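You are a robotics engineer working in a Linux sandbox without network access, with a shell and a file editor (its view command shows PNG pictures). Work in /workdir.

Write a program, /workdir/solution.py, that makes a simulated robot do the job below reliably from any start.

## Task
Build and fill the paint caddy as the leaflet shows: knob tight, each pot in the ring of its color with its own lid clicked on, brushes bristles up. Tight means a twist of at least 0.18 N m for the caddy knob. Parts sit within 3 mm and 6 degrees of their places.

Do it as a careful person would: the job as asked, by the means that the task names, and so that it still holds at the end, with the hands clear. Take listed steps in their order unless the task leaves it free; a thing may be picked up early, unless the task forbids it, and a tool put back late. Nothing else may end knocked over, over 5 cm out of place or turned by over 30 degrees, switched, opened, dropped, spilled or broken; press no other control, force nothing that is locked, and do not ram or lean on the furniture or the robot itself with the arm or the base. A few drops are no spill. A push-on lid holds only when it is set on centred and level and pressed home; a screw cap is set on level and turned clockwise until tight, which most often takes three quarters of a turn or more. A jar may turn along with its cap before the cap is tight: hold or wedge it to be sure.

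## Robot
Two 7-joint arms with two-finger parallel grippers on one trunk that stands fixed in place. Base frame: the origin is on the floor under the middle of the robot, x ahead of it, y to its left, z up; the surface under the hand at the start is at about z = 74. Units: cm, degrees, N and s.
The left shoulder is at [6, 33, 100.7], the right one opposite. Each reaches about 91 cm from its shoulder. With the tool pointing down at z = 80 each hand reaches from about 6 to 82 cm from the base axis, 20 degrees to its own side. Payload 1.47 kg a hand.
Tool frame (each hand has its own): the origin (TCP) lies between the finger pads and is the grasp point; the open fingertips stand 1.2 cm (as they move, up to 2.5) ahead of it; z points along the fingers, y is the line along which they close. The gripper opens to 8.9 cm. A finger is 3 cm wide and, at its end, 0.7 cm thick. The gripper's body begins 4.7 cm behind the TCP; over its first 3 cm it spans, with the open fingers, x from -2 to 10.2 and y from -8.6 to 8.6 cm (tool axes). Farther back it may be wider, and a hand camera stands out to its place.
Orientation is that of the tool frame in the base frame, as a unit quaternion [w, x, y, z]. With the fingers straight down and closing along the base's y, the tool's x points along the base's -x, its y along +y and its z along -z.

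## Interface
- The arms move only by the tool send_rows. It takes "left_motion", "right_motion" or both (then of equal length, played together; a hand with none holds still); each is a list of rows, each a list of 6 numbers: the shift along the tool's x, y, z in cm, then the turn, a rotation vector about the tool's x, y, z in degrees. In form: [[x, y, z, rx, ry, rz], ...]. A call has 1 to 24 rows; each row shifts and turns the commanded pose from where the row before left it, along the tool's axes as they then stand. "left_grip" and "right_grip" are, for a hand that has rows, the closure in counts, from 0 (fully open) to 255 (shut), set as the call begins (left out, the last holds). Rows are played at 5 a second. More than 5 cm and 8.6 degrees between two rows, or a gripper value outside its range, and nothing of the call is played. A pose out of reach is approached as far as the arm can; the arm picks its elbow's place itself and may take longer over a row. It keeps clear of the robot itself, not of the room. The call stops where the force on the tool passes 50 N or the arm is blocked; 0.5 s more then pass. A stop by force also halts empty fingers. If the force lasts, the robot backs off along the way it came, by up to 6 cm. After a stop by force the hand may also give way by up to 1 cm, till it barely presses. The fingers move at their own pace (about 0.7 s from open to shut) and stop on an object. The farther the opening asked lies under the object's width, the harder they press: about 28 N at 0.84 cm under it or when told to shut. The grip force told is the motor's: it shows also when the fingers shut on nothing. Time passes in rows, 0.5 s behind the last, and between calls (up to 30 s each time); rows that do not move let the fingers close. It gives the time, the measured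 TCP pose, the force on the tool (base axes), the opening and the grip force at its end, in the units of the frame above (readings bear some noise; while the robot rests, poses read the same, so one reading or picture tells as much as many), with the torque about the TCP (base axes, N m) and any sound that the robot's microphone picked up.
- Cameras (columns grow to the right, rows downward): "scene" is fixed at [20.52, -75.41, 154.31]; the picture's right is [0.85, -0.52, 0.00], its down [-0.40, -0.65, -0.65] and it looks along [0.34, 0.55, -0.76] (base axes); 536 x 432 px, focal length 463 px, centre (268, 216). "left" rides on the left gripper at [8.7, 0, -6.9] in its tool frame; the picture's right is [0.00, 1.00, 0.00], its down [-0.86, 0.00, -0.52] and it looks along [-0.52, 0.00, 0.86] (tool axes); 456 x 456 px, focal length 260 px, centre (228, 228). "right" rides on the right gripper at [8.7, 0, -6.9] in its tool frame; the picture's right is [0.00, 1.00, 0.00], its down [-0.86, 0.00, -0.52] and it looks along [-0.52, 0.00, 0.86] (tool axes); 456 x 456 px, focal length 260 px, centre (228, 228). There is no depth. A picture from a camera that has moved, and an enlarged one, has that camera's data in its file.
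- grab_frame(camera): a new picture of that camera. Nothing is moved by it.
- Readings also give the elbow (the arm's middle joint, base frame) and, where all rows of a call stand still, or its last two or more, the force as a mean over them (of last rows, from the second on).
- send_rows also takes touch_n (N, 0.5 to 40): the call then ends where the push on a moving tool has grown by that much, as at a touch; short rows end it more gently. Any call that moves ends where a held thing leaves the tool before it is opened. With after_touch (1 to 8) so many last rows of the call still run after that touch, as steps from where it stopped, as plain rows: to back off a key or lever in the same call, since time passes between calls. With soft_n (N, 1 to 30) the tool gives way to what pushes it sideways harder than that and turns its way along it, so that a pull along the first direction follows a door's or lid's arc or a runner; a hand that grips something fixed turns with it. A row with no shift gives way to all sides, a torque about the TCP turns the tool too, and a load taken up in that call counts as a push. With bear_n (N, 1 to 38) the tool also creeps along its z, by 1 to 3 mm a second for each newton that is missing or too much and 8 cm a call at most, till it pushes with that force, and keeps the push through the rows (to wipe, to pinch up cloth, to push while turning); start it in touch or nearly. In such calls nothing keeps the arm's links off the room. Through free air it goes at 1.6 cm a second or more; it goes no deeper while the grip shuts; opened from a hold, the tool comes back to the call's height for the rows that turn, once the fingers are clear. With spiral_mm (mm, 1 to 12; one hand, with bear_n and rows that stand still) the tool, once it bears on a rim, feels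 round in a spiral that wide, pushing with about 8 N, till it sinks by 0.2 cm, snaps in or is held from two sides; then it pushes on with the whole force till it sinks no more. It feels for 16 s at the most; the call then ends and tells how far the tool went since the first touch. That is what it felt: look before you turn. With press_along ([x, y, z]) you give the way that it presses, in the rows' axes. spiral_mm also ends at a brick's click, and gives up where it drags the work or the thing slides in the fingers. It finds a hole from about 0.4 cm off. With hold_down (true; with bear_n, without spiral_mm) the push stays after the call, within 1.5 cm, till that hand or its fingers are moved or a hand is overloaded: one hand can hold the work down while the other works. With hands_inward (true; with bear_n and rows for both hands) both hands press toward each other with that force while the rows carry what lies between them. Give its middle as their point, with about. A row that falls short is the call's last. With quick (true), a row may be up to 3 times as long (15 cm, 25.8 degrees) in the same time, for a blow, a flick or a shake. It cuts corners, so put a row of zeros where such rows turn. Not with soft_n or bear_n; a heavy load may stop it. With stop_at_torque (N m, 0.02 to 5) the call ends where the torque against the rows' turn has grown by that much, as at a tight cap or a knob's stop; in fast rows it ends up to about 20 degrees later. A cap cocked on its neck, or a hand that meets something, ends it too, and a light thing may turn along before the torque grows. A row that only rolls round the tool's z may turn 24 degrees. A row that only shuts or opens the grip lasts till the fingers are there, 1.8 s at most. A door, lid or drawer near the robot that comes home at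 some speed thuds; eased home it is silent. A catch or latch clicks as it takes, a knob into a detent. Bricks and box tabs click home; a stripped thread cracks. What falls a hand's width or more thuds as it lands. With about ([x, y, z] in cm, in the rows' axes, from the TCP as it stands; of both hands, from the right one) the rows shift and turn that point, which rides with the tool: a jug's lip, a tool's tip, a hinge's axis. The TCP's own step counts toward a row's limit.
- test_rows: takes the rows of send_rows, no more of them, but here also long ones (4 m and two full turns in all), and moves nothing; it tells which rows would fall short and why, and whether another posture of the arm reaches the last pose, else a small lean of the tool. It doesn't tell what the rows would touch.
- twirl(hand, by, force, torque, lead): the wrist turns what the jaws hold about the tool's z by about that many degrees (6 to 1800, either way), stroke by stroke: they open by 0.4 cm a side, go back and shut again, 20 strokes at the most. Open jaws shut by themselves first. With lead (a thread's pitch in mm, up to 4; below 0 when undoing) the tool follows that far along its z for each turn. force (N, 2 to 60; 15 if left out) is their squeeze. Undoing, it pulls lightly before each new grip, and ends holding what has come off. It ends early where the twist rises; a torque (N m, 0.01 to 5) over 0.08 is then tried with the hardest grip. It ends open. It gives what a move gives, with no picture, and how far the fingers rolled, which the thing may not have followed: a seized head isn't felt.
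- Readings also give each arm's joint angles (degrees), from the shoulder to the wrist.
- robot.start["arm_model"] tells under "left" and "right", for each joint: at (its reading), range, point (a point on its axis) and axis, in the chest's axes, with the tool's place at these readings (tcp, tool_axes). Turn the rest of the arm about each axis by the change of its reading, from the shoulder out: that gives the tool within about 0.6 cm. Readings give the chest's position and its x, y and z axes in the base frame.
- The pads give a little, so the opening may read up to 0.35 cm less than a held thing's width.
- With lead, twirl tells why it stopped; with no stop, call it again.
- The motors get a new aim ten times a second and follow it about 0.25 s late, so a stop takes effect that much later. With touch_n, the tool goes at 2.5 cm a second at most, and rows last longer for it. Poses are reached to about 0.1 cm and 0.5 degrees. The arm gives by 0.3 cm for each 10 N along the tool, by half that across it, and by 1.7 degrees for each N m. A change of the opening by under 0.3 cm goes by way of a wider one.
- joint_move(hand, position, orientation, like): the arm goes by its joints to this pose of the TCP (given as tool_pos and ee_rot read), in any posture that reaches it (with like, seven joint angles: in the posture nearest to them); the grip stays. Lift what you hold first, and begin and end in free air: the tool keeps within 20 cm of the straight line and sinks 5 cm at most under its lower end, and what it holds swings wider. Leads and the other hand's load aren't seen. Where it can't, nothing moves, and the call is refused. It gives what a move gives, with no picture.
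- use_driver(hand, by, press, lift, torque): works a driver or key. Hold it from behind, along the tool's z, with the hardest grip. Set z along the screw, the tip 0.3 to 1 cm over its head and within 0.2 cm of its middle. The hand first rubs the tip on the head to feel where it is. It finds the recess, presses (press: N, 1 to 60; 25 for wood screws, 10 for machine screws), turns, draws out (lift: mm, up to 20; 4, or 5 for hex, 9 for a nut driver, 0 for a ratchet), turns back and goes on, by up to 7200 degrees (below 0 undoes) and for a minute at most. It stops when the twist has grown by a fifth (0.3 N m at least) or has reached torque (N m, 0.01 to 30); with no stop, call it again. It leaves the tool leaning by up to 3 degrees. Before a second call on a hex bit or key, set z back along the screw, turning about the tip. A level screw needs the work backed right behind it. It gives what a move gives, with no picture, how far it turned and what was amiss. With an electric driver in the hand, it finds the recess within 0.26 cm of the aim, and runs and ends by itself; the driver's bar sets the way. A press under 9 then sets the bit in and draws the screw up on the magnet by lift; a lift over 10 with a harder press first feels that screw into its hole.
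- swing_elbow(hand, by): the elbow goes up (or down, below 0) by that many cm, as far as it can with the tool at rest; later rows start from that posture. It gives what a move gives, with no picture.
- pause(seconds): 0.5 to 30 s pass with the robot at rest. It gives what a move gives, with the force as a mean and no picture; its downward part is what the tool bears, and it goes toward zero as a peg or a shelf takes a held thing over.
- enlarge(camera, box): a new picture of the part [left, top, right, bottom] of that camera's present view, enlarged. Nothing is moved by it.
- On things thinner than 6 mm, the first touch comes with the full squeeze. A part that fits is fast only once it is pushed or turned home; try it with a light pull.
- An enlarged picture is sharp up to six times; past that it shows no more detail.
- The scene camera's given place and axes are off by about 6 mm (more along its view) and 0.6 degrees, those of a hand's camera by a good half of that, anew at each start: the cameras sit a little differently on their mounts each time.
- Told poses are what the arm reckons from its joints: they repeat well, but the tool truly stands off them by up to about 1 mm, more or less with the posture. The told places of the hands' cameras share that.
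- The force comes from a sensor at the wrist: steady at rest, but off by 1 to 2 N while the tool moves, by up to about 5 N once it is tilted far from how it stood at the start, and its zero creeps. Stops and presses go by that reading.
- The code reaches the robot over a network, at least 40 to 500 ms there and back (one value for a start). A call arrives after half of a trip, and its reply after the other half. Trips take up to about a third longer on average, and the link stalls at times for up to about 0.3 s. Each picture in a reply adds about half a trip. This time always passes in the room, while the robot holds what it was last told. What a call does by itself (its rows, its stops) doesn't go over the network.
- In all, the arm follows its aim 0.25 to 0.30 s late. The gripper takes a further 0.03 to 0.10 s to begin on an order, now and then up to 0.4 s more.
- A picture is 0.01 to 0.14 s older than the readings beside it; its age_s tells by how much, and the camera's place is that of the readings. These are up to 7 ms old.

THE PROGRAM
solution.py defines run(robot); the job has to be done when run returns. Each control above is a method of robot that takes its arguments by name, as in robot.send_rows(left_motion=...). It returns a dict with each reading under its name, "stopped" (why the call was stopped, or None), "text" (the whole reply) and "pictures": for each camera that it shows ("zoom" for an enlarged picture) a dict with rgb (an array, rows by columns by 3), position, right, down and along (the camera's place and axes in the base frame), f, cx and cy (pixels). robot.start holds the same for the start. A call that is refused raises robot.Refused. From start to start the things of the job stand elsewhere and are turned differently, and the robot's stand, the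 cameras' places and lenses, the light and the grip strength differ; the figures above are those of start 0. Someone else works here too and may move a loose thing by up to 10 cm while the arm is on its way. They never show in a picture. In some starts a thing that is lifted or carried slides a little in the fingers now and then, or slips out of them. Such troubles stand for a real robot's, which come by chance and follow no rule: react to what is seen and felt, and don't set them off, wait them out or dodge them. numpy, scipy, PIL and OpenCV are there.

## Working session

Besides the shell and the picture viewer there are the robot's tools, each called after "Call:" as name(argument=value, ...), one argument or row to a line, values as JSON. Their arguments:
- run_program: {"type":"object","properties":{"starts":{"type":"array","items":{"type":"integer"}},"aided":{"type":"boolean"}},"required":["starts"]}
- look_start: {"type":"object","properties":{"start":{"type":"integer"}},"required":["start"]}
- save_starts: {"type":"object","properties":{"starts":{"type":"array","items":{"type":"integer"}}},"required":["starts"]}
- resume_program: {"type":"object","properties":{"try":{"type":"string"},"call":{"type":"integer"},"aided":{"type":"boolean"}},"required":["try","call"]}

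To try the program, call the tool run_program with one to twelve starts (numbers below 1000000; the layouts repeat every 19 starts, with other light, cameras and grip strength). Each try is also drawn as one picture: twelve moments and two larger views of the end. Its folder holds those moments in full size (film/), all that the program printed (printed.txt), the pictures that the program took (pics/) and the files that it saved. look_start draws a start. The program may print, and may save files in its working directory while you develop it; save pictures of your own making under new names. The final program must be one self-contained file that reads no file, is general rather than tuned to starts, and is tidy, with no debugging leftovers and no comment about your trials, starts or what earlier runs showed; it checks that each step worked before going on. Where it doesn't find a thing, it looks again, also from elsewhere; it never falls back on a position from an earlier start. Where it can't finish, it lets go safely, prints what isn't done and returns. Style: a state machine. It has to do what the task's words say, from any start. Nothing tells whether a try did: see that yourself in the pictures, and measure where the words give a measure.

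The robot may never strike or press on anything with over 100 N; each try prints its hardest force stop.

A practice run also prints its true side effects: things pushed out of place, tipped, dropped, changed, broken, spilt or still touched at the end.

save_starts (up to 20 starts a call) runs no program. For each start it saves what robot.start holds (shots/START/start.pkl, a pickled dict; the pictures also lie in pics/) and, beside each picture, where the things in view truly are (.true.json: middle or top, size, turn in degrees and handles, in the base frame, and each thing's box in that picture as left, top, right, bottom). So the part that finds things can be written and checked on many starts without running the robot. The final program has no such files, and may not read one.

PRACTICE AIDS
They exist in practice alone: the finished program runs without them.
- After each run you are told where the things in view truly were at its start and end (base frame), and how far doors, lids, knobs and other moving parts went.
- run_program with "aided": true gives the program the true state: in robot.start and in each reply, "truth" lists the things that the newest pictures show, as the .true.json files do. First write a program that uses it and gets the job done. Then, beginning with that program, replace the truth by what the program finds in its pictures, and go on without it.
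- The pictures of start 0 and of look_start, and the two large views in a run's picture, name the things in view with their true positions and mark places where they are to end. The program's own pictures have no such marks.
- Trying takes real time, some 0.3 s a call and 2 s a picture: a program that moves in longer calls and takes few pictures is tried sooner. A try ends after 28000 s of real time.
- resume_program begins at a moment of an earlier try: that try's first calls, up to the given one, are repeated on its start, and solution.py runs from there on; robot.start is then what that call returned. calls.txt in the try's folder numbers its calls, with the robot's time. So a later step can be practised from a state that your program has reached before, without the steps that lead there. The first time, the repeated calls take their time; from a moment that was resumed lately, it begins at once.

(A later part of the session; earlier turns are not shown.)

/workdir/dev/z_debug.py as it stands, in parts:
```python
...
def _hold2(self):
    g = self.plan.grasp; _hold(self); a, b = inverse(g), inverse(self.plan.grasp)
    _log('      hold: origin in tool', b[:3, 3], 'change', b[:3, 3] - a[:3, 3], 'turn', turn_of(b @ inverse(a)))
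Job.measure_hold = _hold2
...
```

```bash
cd /workdir && ls runs/013_start4/pics | sed -n '1,8p;60,64p'; cat runs/013_start4/pics/$(ls runs/013_start4/pics | grep json | sed -n 30p); echo; grep -E "plan|hold:|touch_n': (4|11)|twirl|TROUBLE" runs/013_start4/log.txt | sed -e 's/stopped in row/STOP/; s/(.* hand): the force on the tool chan[a-z ;]*//; s/{.touch_n.: [0-9]*}//; s/origin in tool//' | cut -c1-170
```

```text
000_left.json
000_left.png
000_right.json
000_right.png
000_scene.json
000_scene.png
008_left.json
008_left.png
073_left.png
075_zoom.json
075_zoom.png
083_zoom.json
083_zoom.png
{"position": [75.75, 45.21, 92.3], "right": [0.1337, -0.991, -0.0049], "down": [-0.8462, -0.1168, 0.5199], "along": [-0.5158, -0.0653, -0.8542], "f": 259.8, "cx": 228.0, "cy": 228.0, "age_s": 0.04}
 110.5   plan grey spacer left cost 3.2 lean 0 at [67.26 43.97] yaw 7 -> -30 base cpu 0.5
 152.5       hold:  [ 0.05 -0.01  6.23] change [ 0.05 -0.01 -0.16] turn [-0.  0.  0.]
 155.1       hold:  [ 0.05 -0.01  6.23] change [ 0.  0. -0.] turn [-0.  0.  0.]
 163.3    #71 send_ l 24  p [57.07, 3.0, 89.47] F [-0.3, 0.3, -0.5] M 0.0 o 2.2 ez 120.12 J [166, -44, -120, 90, -40, 71, 24]  
 167.0    #72 send_ l 14  p [57.09, 2.97, 83.73] F [-0.1, 0.0, -0.1] M 0.0 o 2.2 ez 118.4 J [168, -47, -124, 93, -43, 64, 26]  
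 170.1   plan black brush holder left cost 4.3 lean 30 at [83.72 30.14] yaw 39 -> 0 base cpu 0.0
 193.8       hold:  [-1.67 -0.01  3.39] change [ 0.06 -0.01 -0.01] turn [-0. -0.  0.]
 196.4       hold:  [-1.66 -0.01  3.38] change [ 0.01  0.   -0.01] turn [ 0. -0.  0.]
 203.7    #93 send_ l 24  p [56.87, 3.0, 89.91] F [0.0, 0.7, 0.3] M 0.0 o 2.32 ez 124.61 J [156, -31, -114, 115, -72, 46, 83] STOP 20 
 205.4       hold:  [-1.67 -0.01  3.39] change [-0.01 -0.    0.01] turn [ 0. -0.  0.]
 207.9       hold:  [-1.66 -0.01  3.38] change [ 0.    0.   -0.01] turn [0. 0. 0.]
 216.1    #101 send_ l 24  p [56.84, 3.03, 87.03] F [1.0, 0.4, 0.1] M 0.02 o 2.32 ez 123.5 J [157, -35, -116, 116, -77, 45, 87]  
 219.3    #102 send_ l 13  p [56.82, 3.02, 84.6] F [1.0, 1.1, 0.6] M 0.01 o 2.32 ez 122.7 J [160, -37, -120, 116, -81, 44, 90] STOP 12 
 222.5   plan brown carrying grip left cost 1.1 lean 0 at [42.38 11.16] yaw -30 -> -30 base cpu 0.2
 240.4       hold:  [ 0.01 -0.01  4.23] change [ 0.01 -0.01 -0.06] turn [ 0. -0.  0.]
 243.0       hold:  [ 0.01 -0.01  4.23] change [-0.  0.  0.] turn [ 0. -0.  0.]
 251.2    #121 send_ l 24  p [57.05, 2.94, 87.49] F [0.1, -0.2, -0.2] M 0.0 o 2.56 ez 117.6 J [162, -51, -112, 91, -49, 73, 29]  
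 253.5    #122 send_ l 9  p [57.09, 2.97, 86.97] F [0.1, 0.1, 0.4] M 0.0 o 2.56 ez 117.4 J [162, -52, -112, 91, -50, 72, 29] STOP 8 
 256.5   plan gold knob left cost 0.9 lean 0 at [63.11 20.11] yaw -38 -> -30 base cpu 0.1
 275.4       hold:  [-0.06 -0.02  3.47] change [-0.06 -0.02  0.  ] turn [-0.  0.  0.]
 278.0       hold:  [-0.07 -0.02  3.48] change [-0.01 -0.    0.01] turn [-0. -0. -0.]
 283.3    #141 send_ l 19  p [57.15, 2.93, 91.18] F [-0.2, 0.5, 0.0] M 0.0 o 2.92 ez 118.3 J [162, -50, -109, 88, -48, 78, 28] STOP 10 
 346.3    #142 twirl l 0 {'by': 1080, 'torque': 0.25, 'lead': 1.0} p [57.09, 2.99, 90.93] F [-0.1, 0.0, 0.1] M 0.0 o 4.44 ez 112.69 J [159, -65, -92, 87, -66, 90, -145]  
 407.2    #143 twirl l 0 {'by': 1080, 'torque': 0.25, 'lead': 1.0} p [57.04, 3.03, 90.77] F [-0.3, 0.0, -0.2] M 0.0 o 4.44 ez 112.49 J [158, -66, -92, 87, -66, 89, -155] 
 450.8    #144 twirl l 0 {'by': 1080, 'torque': 0.25, 'lead': 1.0} p [57.07, 3.06, 90.71] F [-0.1, -0.2, -0.1] M 0.0 o 4.44 ez 118.02 J [161, -51, -108, 88, -49, 77, 0] t
 453.3   plan green pot left cost 2.6 lean -10 at [33.44 32.76] yaw 15 -> 30 base cpu 0.7
 477.5       hold:  [ 0.38 -0.02  4.46] change [-0.04 -0.02  0.01] turn [ 0. -0.  0.]
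 480.1       hold:  [ 0.39 -0.02  4.45] change [ 0.01 -0.   -0.01] turn [ 0. -0.  0.]
 487.0    #165 send_ l 19  p [64.74, 3.16, 80.21] F [-0.4, -0.1, 0.3] M 0.0 o 3.6 ez 107.8 J [174, -72, -115, 60, -51, 81, 75] STOP 18 
 489.9   plan yellow pot left cost 2.6 lean 0 at [63.06 33.85] yaw 30 -> -97 base cpu 0.7
 513.5       hold:  [ 0.06 -0.03  4.22] change [ 0.06 -0.03 -0.01] turn [-0. -0. -0.]
 516.0       hold:  [ 0.06 -0.03  4.22] change [-0. -0.  0.] turn [ 0.  0. -0.]
 523.0    #186 send_ l 19  p [60.77, -3.28, 79.97] F [-0.3, -0.3, 0.0] M 0.0 o 3.56 ez 104.09 J [174, -83, -94, 70, -82, 89, -33] STOP 18 
 525.9   plan blue pot left cost 2.1 lean 0 at [41.79 24.31] yaw -15 -> -75 base cpu 0.7
 547.5       hold:  [-0.06 -0.03  4.29] change [-0.06 -0.03  0.07] turn [-0. -0.  0.]
 550.0       hold:  [-0.04 -0.02  4.28] change [ 0.02  0.   -0.01] turn [ 0. -0.  0.]
 556.9    #205 send_ l 19  p [60.7, 9.21, 80.04] F [-0.3, -0.2, 0.5] M -0.01 o 3.56 ez 105.2 J [152, -81, -93, 90, -81, 88, -14] STOP 18 
 559.9   plan orange pot left cost 2.3 lean 0 at [51.12 41.14] yaw 7 -> -75 base cpu 0.7
 583.3       hold:  [ 0.05 -0.03  4.2 ] change [ 0.05 -0.03 -0.03] turn [ 0. -0.  0.]
 585.9       hold:  [ 0.05 -0.03  4.19] change [ 0.  0. -0.] turn [0. 0. 0.]
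 592.9    #225 send_ l 19  p [53.44, -3.32, 79.94] F [-0.2, -0.2, 0.0] M 0.0 o 3.6 ez 106.31 J [166, -78, -96, 90, -78, 84, 0] STOP 19 
 595.8   plan red pot left cost 2.0 lean 0 at [54.01 19.18] yaw -15 -> -30 base cpu 0.8
 616.5       hold:  [-0.01 -0.03  4.2 ] change [-0.01 -0.03 -0.02] turn [ 0. -0.  0.]
 619.0       hold:  [-0.01 -0.03  4.2 ] change [ 0. -0. -0.] turn [-0. -0.  0.]
 625.9    #244 send_ l 19  p [49.77, 3.0, 79.95] F [-0.4, -0.3, -0.1] M 0.0 o 3.6 ez 108.9 J [151, -73, -96, 108, -75, 80, 46] STOP 18 
 628.9   plan purple pot left cost 2.1 lean 0 at [61.29 26.74] yaw -8 -> -97 base cpu 0.8
 649.4       hold:  [-0.01 -0.03  4.25] change [-0.01 -0.03  0.02] turn [-0. -0. -0.]
 652.0       hold:  [-0.01 -0.03  4.25] change [ 0. -0. -0.] turn [0. 0. 0.]
 658.9    #263 send_ l 19  p [53.44, 9.29, 79.98] F [-0.7, -0.2, 0.1] M 0.0 o 3.56 ez 106.51 J [143, -78, -92, 108, -80, 85, -27] STOP 18 
 662.3   plan green lid right cost 2.7 lean 0 at [ 47.5  -13.92] yaw 22 -> 30 base cpu 0.8
 694.9       hold:  [ 0.04 -0.01  2.63] change [ 0.04 -0.01 -0.05] turn [-0.  0. -0.]
 697.6       hold:  [ 0.04 -0.    2.63] change [-0.  0. -0.] turn [ 0. -0.  0.]
 704.5    #286 send_ r 17  p [64.36, 3.01, 81.57] F [-2.0, -1.0, 7.8] M -0.01 o 4.08 ez 112.9 J [46, 57, -27, 61, 24, 67, -9]  ['heard: snap']
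 709.0   plan yellow lid right cost 1.7 lean 0 at [ 45.28 -29.  ] yaw 7 -> 75 base cpu 0.5
 732.2       hold:  [-0.1  -0.01  2.64] change [-0.1  -0.01 -0.04] turn [ 0.  0. -0.]
 734.8       hold:  [-0.1  -0.01  2.63] change [ 0.   -0.   -0.01] turn [-0.  0. -0.]
 741.6    #307 send_ r 17  p [60.75, -3.16, 81.58] F [-0.3, 0.2, 0.9] M -0.01 o 4.08 ez 119.19 J [49, 42, -27, 87, 22, 56, -58] STOP 17 ['heard: snap']
 744.3   plan blue lid right cost 2.9 lean 0 at [ 59.45 -41.06] yaw 0 -> 97 base cpu 0.5
 772.8       hold:  [ 0.02 -0.01  2.67] change [ 0.02 -0.01 -0.01] turn [ 0.  0. -0.]
 775.4       hold:  [ 0.02 -0.01  2.66] change [-0.01 -0.   -0.  ] turn [ 0. -0.  0.]
 782.1    #328 send_ r 17  p [60.75, 9.33, 81.61] F [-3.7, -1.9, 8.7] M -0.02 o 4.04 ez 112.4 J [49, 57, -21, 58, 20, 68, -68]  ['heard: snap']
 786.8   plan orange lid right cost 2.1 lean 0 at [ 74.67 -30.84] yaw 7 -> 90 base cpu 0.4
 812.6       hold:  [ 0.02 -0.01  2.61] change [ 0.02 -0.01 -0.06] turn [ 0. -0.  0.]
 815.1       hold:  [ 0.01 -0.01  2.62] change [-0.01  0.    0.  ] turn [-0.  0.  0.]
 821.9    #350 send_ r 17  p [53.45, -3.3, 81.55] F [-3.0, -1.4, 10.5] M -0.02 o 4.08 ez 123.71 J [53, 30, -24, 106, 16, 48, -69]  ['heard: snap']
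 826.9   plan purple lid left cost 1.6 lean 0 at [36.29  0.66] yaw -45 -> -90 base cpu 0.5
 857.3       hold:  [ 0.02 -0.02  2.71] change [ 0.02 -0.02  0.03] turn [-0. -0. -0.]
 859.8       hold:  [ 0.01 -0.02  2.71] change [-0. -0.  0.] turn [-0.  0.  0.]
 866.7    #373 send_ l 17  p [53.4, 9.31, 81.54] F [-0.5, -0.2, 1.1] M 0.01 o 4.08 ez 108.27 J [143, -74, -92, 108, -76, 84, -20] STOP 17 ['heard: snap']
 869.4   plan red lid left cost 3.0 lean 18 at [72.68 -0.76] yaw -8 -> -15 base cpu 1.0
 878.1 TROUBLE the left hand did not get where it was sent (it fell short)
```

```bash
cd /workdir && ls -la . src dev && wc -l src/*.py && cat dev/build.sh && cat src/a_geometry.py
```

```text
.:
total 108
drwxr-xr-x  8 agent agent  4096 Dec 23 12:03 .
drwxr-xr-x 22 root  root   4096 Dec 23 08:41 ..
drwxr-xr-x  2 agent agent  4096 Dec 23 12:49 dev
drwxr-xr-x  2 agent agent  4096 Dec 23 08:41 pics
drwxr-xr-x 29 agent agent  4096 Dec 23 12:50 runs
drwxr-xr-x 21 agent agent  4096 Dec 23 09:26 shots
-rw-r--r--  1 agent agent 75387 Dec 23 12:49 solution.py
drwxr-xr-x  2 agent agent  4096 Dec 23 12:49 src
drwxr-xr-x  3 agent agent  4096 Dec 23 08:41 start0

dev:
total 144
drwxr-xr-x 2 agent agent  4096 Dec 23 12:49 .
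drwxr-xr-x 8 agent agent  4096 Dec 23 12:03 ..
-rw-r--r-- 1 agent agent  3570 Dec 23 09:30 base.py
-rwxr-xr-x 1 agent agent   149 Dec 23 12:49 build.sh
-rw-r--r-- 1 agent agent   977 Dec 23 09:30 e1.py
-rw-r--r-- 1 agent agent  2383 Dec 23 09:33 e2.py
-rw-r--r-- 1 agent agent  2269 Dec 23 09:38 e3.py
-rw-r--r-- 1 agent agent  1626 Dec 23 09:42 e4.py
-rw-r--r-- 1 agent agent   922 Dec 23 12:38 e5.py
-rw-r--r-- 1 agent agent 59314 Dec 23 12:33 layouts.pkl
-rw-r--r-- 1 agent agent  1860 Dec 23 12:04 lib.py
-rw-r--r-- 1 agent agent  1664 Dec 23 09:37 m1.py
-rw-r--r-- 1 agent agent  2954 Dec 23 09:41 m2.py
-rw-r--r-- 1 agent agent  2716 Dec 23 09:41 m3.py
-rw-r--r-- 1 agent agent  4322 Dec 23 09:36 meas.py
-rw-r--r-- 1 agent agent   685 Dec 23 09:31 mont.py
-rw-r--r-- 1 agent agent  1673 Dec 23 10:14 p0.py
-rw-r--r-- 1 agent agent  2755 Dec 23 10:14 p1.py
-rw-r--r-- 1 agent agent   762 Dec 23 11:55 s1.py
-rw-r--r-- 1 agent agent  5438 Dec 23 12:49 z_debug.py

src:
total 92
drwxr-xr-x 2 agent agent  4096 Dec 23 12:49 .
drwxr-xr-x 8 agent agent  4096 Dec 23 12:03 ..
-rw-r--r-- 1 agent agent 12698 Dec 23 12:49 a_geometry.py
-rw-r--r-- 1 agent agent 10668 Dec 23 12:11 b_vision.py
-rw-r--r-- 1 agent agent 10732 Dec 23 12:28 c_find.py
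-rw-r--r-- 1 agent agent  3981 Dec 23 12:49 d_bench.py
-rw-r--r-- 1 agent agent 12654 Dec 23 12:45 e_plan.py
-rw-r--r-- 1 agent agent  4733 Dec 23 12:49 f_hand.py
-rw-r--r-- 1 agent agent 14483 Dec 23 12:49 g_job.py
  289 src/a_geometry.py
  212 src/b_vision.py
  222 src/c_find.py
   87 src/d_bench.py
  235 src/e_plan.py
  100 src/f_hand.py
  314 src/g_job.py
 1459 total
#!/bin/sh
cd /workdir && cat src/[a-y]_*.py "$@" > solution.py && python3 -c "import ast;ast.parse(open('solution.py').read())" && wc -l solution.py
"""Builds and fills the paint caddy with two arms, guided by the hand cameras.

Lengths are in cm and angles in degrees. A pose is a 4 x 4 matrix in the robot's base frame; the
origin of a part is the middle of its underside and its z is its axis.
"""
import colorsys
import itertools
from dataclasses import dataclass
from enum import Enum, auto
from functools import cached_property, lru_cache

import cv2
import numpy as np
from scipy.ndimage import maximum_filter
from scipy.optimize import least_squares
from scipy.spatial import ConvexHull
from scipy.spatial.transform import Rotation

TABLE = 74.0
X, Y, Z = np.eye(3)


# --------------------------------------------------------------------------------------- poses

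def rot(vector):
    """Rotation matrix (or matrices) of a rotation vector in degrees."""
    return Rotation.from_rotvec(np.asarray(vector, float), degrees=True).as_matrix()


def turn_of(matrix):
    return Rotation.from_matrix(matrix[:3, :3]).as_rotvec(degrees=True)


def pose(position=(0, 0, 0), axes=np.eye(3)):
    result = np.eye(4)
    result[:3, :3], result[:3, 3] = axes, position
    return result


def standing(x, y, yaw=0.0, z=TABLE):
    return pose((x, y, z), rot(Z * yaw))


def inverse(frame):
    return pose(-frame[:3, 3] @ frame[:3, :3], frame[:3, :3].T)


def apply(frame, points):
    return np.asarray(points, float) @ frame[:3, :3].T + frame[:3, 3]


def shifted(frame, shift):
    return pose(frame[:3, 3] + shift, frame[:3, :3])


def wrap(angle, period=360.0):
    return (angle + period / 2) % period - period / 2


def bearing(vector):
    return float(np.degrees(np.arctan2(vector[1], vector[0])))


def heading(angle):
    return np.array([np.cos(np.radians(angle)), np.sin(np.radians(angle)), 0.0])


def yaw_of(frame):
    return bearing(frame[:3, 0])


def tilt_of(frame):
    return float(np.degrees(np.arccos(np.clip(frame[2, 2], -1, 1))))


def apart(a, b):
    """Level distance between two poses."""
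    return float(np.linalg.norm(a[:2, 3] - b[:2, 3]))


def attitude(yaw, lean=0.0):
    """Tool axes: fingers down, camera towards yaw, fingers swung towards the camera's side by lean."""
    return rot(Z * yaw) @ rot(-Y * lean) @ np.diag([1.0, -1.0, -1.0])


def spread(low, high, step):
    """Evenly spaced values that cover low to high, at most step apart."""
    return np.linspace(low, high, int(np.ceil((high - low) / step - 1e-9)) + 1)


# -------------------------------------------------------------------------------------- shapes

class Shape:
    """What a thing fills and which edges it shows, in its own frame.

    solids: upright cones (x, y, foot z, foot radius, top z, top radius).
    circles: level edges (x, y, z, radius). lines: straight edges (start, end).
    face: height of the circles by which the thing is spotted from above.
    period: the least turn about its axis that leaves it as it was, 0 for a round thing.
    """

    def __init__(self, solids=(), circles=(), lines=(), face=None, period=0, spacing=0.3, sides=None):
        self.solids = np.array(solids, float).reshape(-1, 6)
        self.sides = self.solids if sides is None else np.array(sides, float).reshape(-1, 6)
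        self.face, self.period, self.spacing = face, period, spacing
        points, tangents = [np.zeros((0, 3))], [np.zeros((0, 3))]
        for x, y, z, radius in circles:
            count = int(np.clip(2 * np.pi * radius / spacing, 20, 120))
            out = np.array([heading(a) for a in np.arange(count) * 360 / count])
            points.append((x, y, z) + radius * out)
            tangents.append(np.cross(Z, out))
        for start, end in np.array(lines, float).reshape(-1, 2, 3):
            points.append(self.along(start, end))
            tangents.append(np.tile((end - start) / np.linalg.norm(end - start), (len(points[-1]), 1)))
        self.points, self.tangents = np.vstack(points), np.vstack(tangents)
        self.height = self.solids[:, 4].max(initial=0)
        self.radius = (np.hypot(*self.solids[:, :2].T) + self.solids[:, [3, 5]].max(1)).max(initial=0)

    def along(self, start, end):
        count = max(2, int(np.linalg.norm(end - start) / self.spacing))
        return start + np.outer((np.arange(count) + 0.5) / count, end - start)

    def outline(self, eye):
        """Points and tangents of the edges and flanks that show from eye."""
        points, tangents = [self.points], [self.tangents]
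        for x, y, z0, r0, z1, r1 in self.sides:
            towards = eye[:2] - (x, y)
            distance = np.linalg.norm(towards)
            if distance > 1.5 * max(r0, r1):
                swing = np.degrees(np.arccos(max(r0, r1) / distance))
                for side in (heading(bearing(towards) + swing), heading(bearing(towards) - swing)):
                    start, end = (x, y, z0) + r0 * side, (x, y, z1) + r1 * side
                    points.append(self.along(start, end))
                    tangents.append(np.tile((end - start) / np.linalg.norm(end - start), (len(points[-1]), 1)))
        points, tangents = np.vstack(points), np.vstack(tangents)
        shown = ~self.hides(points, eye, -0.04)
        return points[shown], tangents[shown]

    def hides(self, points, eye, grown):
        """Which points lie behind the solids, grown by so much, as seen from eye."""
        x, y, z0, r0, z1, r1 = self.solids.T
        ray = eye - points
        rise = np.where(abs(ray[:, 2:]) < 1e-6, 1e-6, ray[:, 2:])
        ends = (z0 - grown - points[:, 2:]) / rise, (z1 + grown - points[:, 2:]) / rise
        first, last = np.maximum(np.minimum(*ends), 0), np.minimum(np.maximum(*ends), 1)
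        dx, dy = points[:, :1] - x, points[:, 1:2] - y
        nearest = -(dx * ray[:, :1] + dy * ray[:, 1:2]) / (ray[:, :1] ** 2 + ray[:, 1:2] ** 2 + 1e-9)
        t = np.clip(nearest, first, last)
        gap = np.hypot(dx + t * ray[:, :1], dy + t * ray[:, 1:2])
        return ((first < last) & (gap < np.minimum(r0, r1) + grown)).any(1)

    def distance(self, points):
        """How far the points keep from the solids, each taken down to the table."""
        x, y, _, r0, top, r1 = self.solids.T
        aside = np.hypot(points[:, :1] - x, points[:, 1:2] - y) - np.maximum(r0, r1)
        above = points[:, 2:] - top
        return np.where((aside > 0) & (above > 0), np.hypot(aside, above), np.maximum(aside, above)).min()

    @cached_property
    def skin(self):
        """Points all over the solids."""
        return np.array([(x, y, z) + max(r0, r1) * heading(a) for x, y, z0, r0, z1, r1 in self.solids
                         for z in spread(z0, z1, 1.0) for a in range(0, 360, 30)])


class Block(Shape):
    """A convex thing that stands on the table, given by its corners and the edges that it shows."""

    def __init__(self, corners, lines, **traits):
        super().__init__(lines=lines, **traits)
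        corners = np.array(corners, float)
        planes = np.unique(ConvexHull(corners).equations.round(6), axis=0)
        self.planes = planes[planes[:, 2] > -0.99]
        self.height, self.radius = corners[:, 2].max(), np.hypot(*corners[:, :2].T).max()

    def gaps(self, points):
        return points @ self.planes[:, :3].T + self.planes[:, 3]

    def distance(self, points):
        return self.gaps(points).max(1).min()

    def hides(self, points, eye, grown):
        rates = (eye - points) @ self.planes[:, :3].T + 1e-9
        crossings = (grown - self.gaps(points)) / rates
        return np.where(rates < 0, crossings, 0).max(1).clip(0) < np.where(rates > 0, crossings, 1).min(1).clip(max=1)


def rod(z0, z1, radius, x=0.0, y=0.0):
    return x, y, z0, radius, z1, radius


def rims(*pairs, x=0.0, y=0.0):
    return [(x, y, z, radius) for z, radius in pairs]


def corners_of(half_x, half_y, z):
    return [(x * half_x, y * half_y, z) for x, y in ((1, 1), (-1, 1), (-1, -1), (1, -1))]


def rectangle(half_x, half_y, z):
    corners = corners_of(half_x, half_y, z)
    return list(zip(corners, corners[1:] + corners[:1]))


def tube(radius, height):
    return Shape([rod(0, height, radius)], rims((0, radius), (height, radius), (height, 0.8)), face=height)


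HUES = {"red": 355, "orange": 24, "yellow": 51, "green": 130, "blue": 221, "purple": 273}
RINGS = {colour: 7.3 * heading(-90 + 60 * k)[:2] for k, colour in enumerate(HUES)}
SOCKETS = [3.2 * heading(45 + 90 * k)[:2] for k in range(4)]
DECK, RING_TOP, SOCKET_TOP, POST_TOP, STUD_TOP = 1.8, 3.0, 2.8, 12.6, 14.0
RACK_FLOOR, RACK_TOP, RACK_HOLES = 0.6, 4.5, (-8.25, -2.75, 2.75, 8.25)

BASE = Shape(
    [rod(0, 1.63, 10.2), rod(DECK, POST_TOP, 0.65), rod(POST_TOP, STUD_TOP, 0.3)]
    + [rod(DECK, RING_TOP, 2.25, x, y) for x, y in RINGS.values()]
    + [rod(DECK, SOCKET_TOP, 0.98, x, y) for x, y in SOCKETS],
    rims((1.63, 10.2))
    + [c for x, y in RINGS.values() for c in rims((DECK, 2.25), (RING_TOP, 2.25), x=x, y=y)]
    + [c for x, y in SOCKETS for c in rims((DECK, 0.98), (SOCKET_TOP, 0.98), x=x, y=y)],
    face=1.63, period=360, spacing=0.4, sides=())
HOLDER = Shape(
    [rod(0, 1.8, 1.3)] + [rod(0, 0.7, 1.12, x, y) for x, y in SOCKETS],
    [c for x, y in SOCKETS for c in rims((0, 1.12), (0.7, 1.12), (0.7, 0.8), x=x, y=y)],
    rectangle(1.15, 1.15, 1.8) + rectangle(0.6, 0.6, 1.8), face=0.7, period=90, sides=())
SPACER = tube(1.15, 5.2)
GRIP = tube(1.35, 4.0)
KNOB = Shape([rod(0, 1.4, 1.2), rod(1.4, 2.4, 1.5)], rims((0, 1.2), (1.4, 1.5), (2.4, 1.5)), face=2.4, spacing=0.2)
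POT = Shape([rod(0, 3.0, 1.8), rod(3.0, 3.8, 1.72)], rims((0.1, 1.8), (3.05, 1.72), (3.8, 1.72), (3.8, 1.47)), face=3.8)
LID = Shape([rod(0, 1.05, 2.05)], rims((0, 2.05), (1.05, 2.05)), face=1.05, spacing=0.25)
BRUSH = Shape(
    [(0, 0, 0, 0.5, 4.0, 0.6), (0, 0, 4.0, 0.6, 11.1, 0.62), (0, 0, 11.1, 0.62, 14.2, 0.56),
     (0, 0, 14.2, 0.54, 15.0, 0.59), (0, 0, 15.0, 0.59, 16.1, 0.4), (0, 0, 16.1, 0.4, 17.1, 0.1)],
    rims((0, 0.5), (11.1, 0.62), (14.2, 0.56)), spacing=0.5)
RACK = Block(corners_of(11.2, 2.25, 0) + corners_of(11.2, 2.25, RACK_TOP),
             rectangle(11.2, 2.25, 0) + rectangle(11.2, 2.25, RACK_TOP), face=RACK_TOP, period=180, spacing=0.4)
LEAFLET = Block([(x, y, z) for x, z in ((0, 0), (15.5, 27), (20.5, 27), (20.5, 0)) for y in (-21, 21)],
                [((0, -21, 0), (0, 21, 0))] + [((0, y, 0), (10.9, y, 19)) for y in (-21, 21)], spacing=1.5)


# ------------------------------------------------------------------------------------- gripper

FULL_OPENING = 8.89
PALM = 10                       # the blocks before this one are the fingers
CAMERA = pose((8.7, 0, -6.9), rot(-Y * 31.2) @ rot(Z * 90))


def fingertip(opening):
    """How far the fingertips stand ahead of the tool's origin."""
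    return np.sqrt(5.5 ** 2 - (opening / 2 - 0.9) ** 2) - 3.0


def gripper_blocks(opening):
    """The hand as convex blocks, each given by the corners of its two end faces (tool axes)."""
    half, tip = opening / 2, fingertip(opening)

    def level(x0, x1, y0, y1, z):
        return [(x0, y0, z), (x1, y0, z), (x1, y1, z), (x0, y1, z)]

    def span(x, y0, y1, z):
        return level(-x, x, half + y0, half + y1, tip + z)

    finger = np.array([(span(1.5, 0, 0.7, 0), span(1.5, 0, 0.7, -0.8)),
                       (span(1.5, 0, 1.3, -0.8), span(1.5, 0, 1.3, -3.9)),
                       (span(1.4, 0.3, 1.7, -3.9), span(1.4, 0.3, 3.5, -5.5)),
                       (span(1.4, 0.3, 3.5, -5.5), span(0.9, 0.3, 5.05, -6.7)),
                       (span(0.7, 2.0, 5.05, -6.7), span(0.7, 2.0, 4.6, -9.0))])
    body = np.array([(level(-2.4, 2.4, -5, 5, -4.7), level(-3.7, 3.7, -5, 5, -15.5)),
                     (level(-4.2, 4.2, -5.2, 5.2, -15.5), level(-4.8, 4.8, -5.2, 5.2, -24.7)),
                     (level(-5.5, -3, -1.7, 1.7, -8.1), level(-5.5, -3, -1.7, 1.7, -12)),
                     (level(3.2, 4.2, -0.6, 0.6, -11.4), level(8, 9, -0.6, 0.6, -8.4)),
                     (level(7.5, 11.3, -1.4, 1.4, -6.5), level(7.5, 11.3, -1.4, 1.4, -10.2))])
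    return np.concatenate([finger, finger * (1, -1, 1), body])


@lru_cache(maxsize=None)
def gripper_skin(opening):
    """Points all over the hand, closer together near the fingertips."""
    points = []
    for front, back in gripper_blocks(opening):
        step = 0.7 if front[0, 2] > -4.5 else 1.2 if front[0, 2] > -15 else 2.5
        for t in spread(0, 1, step / np.linalg.norm(front - back, axis=1).max()):
            a, b, _, d = front + t * (back - front)
            for u, v in itertools.product(spread(0, 1, step / np.linalg.norm(b - a)),
                                          spread(0, 1, step / np.linalg.norm(d - a))):
                if t == 0 or u in (0, 1) or v in (0, 1):
                    points.append(a + u * (b - a) + v * (d - a))
    return np.array(points)
```

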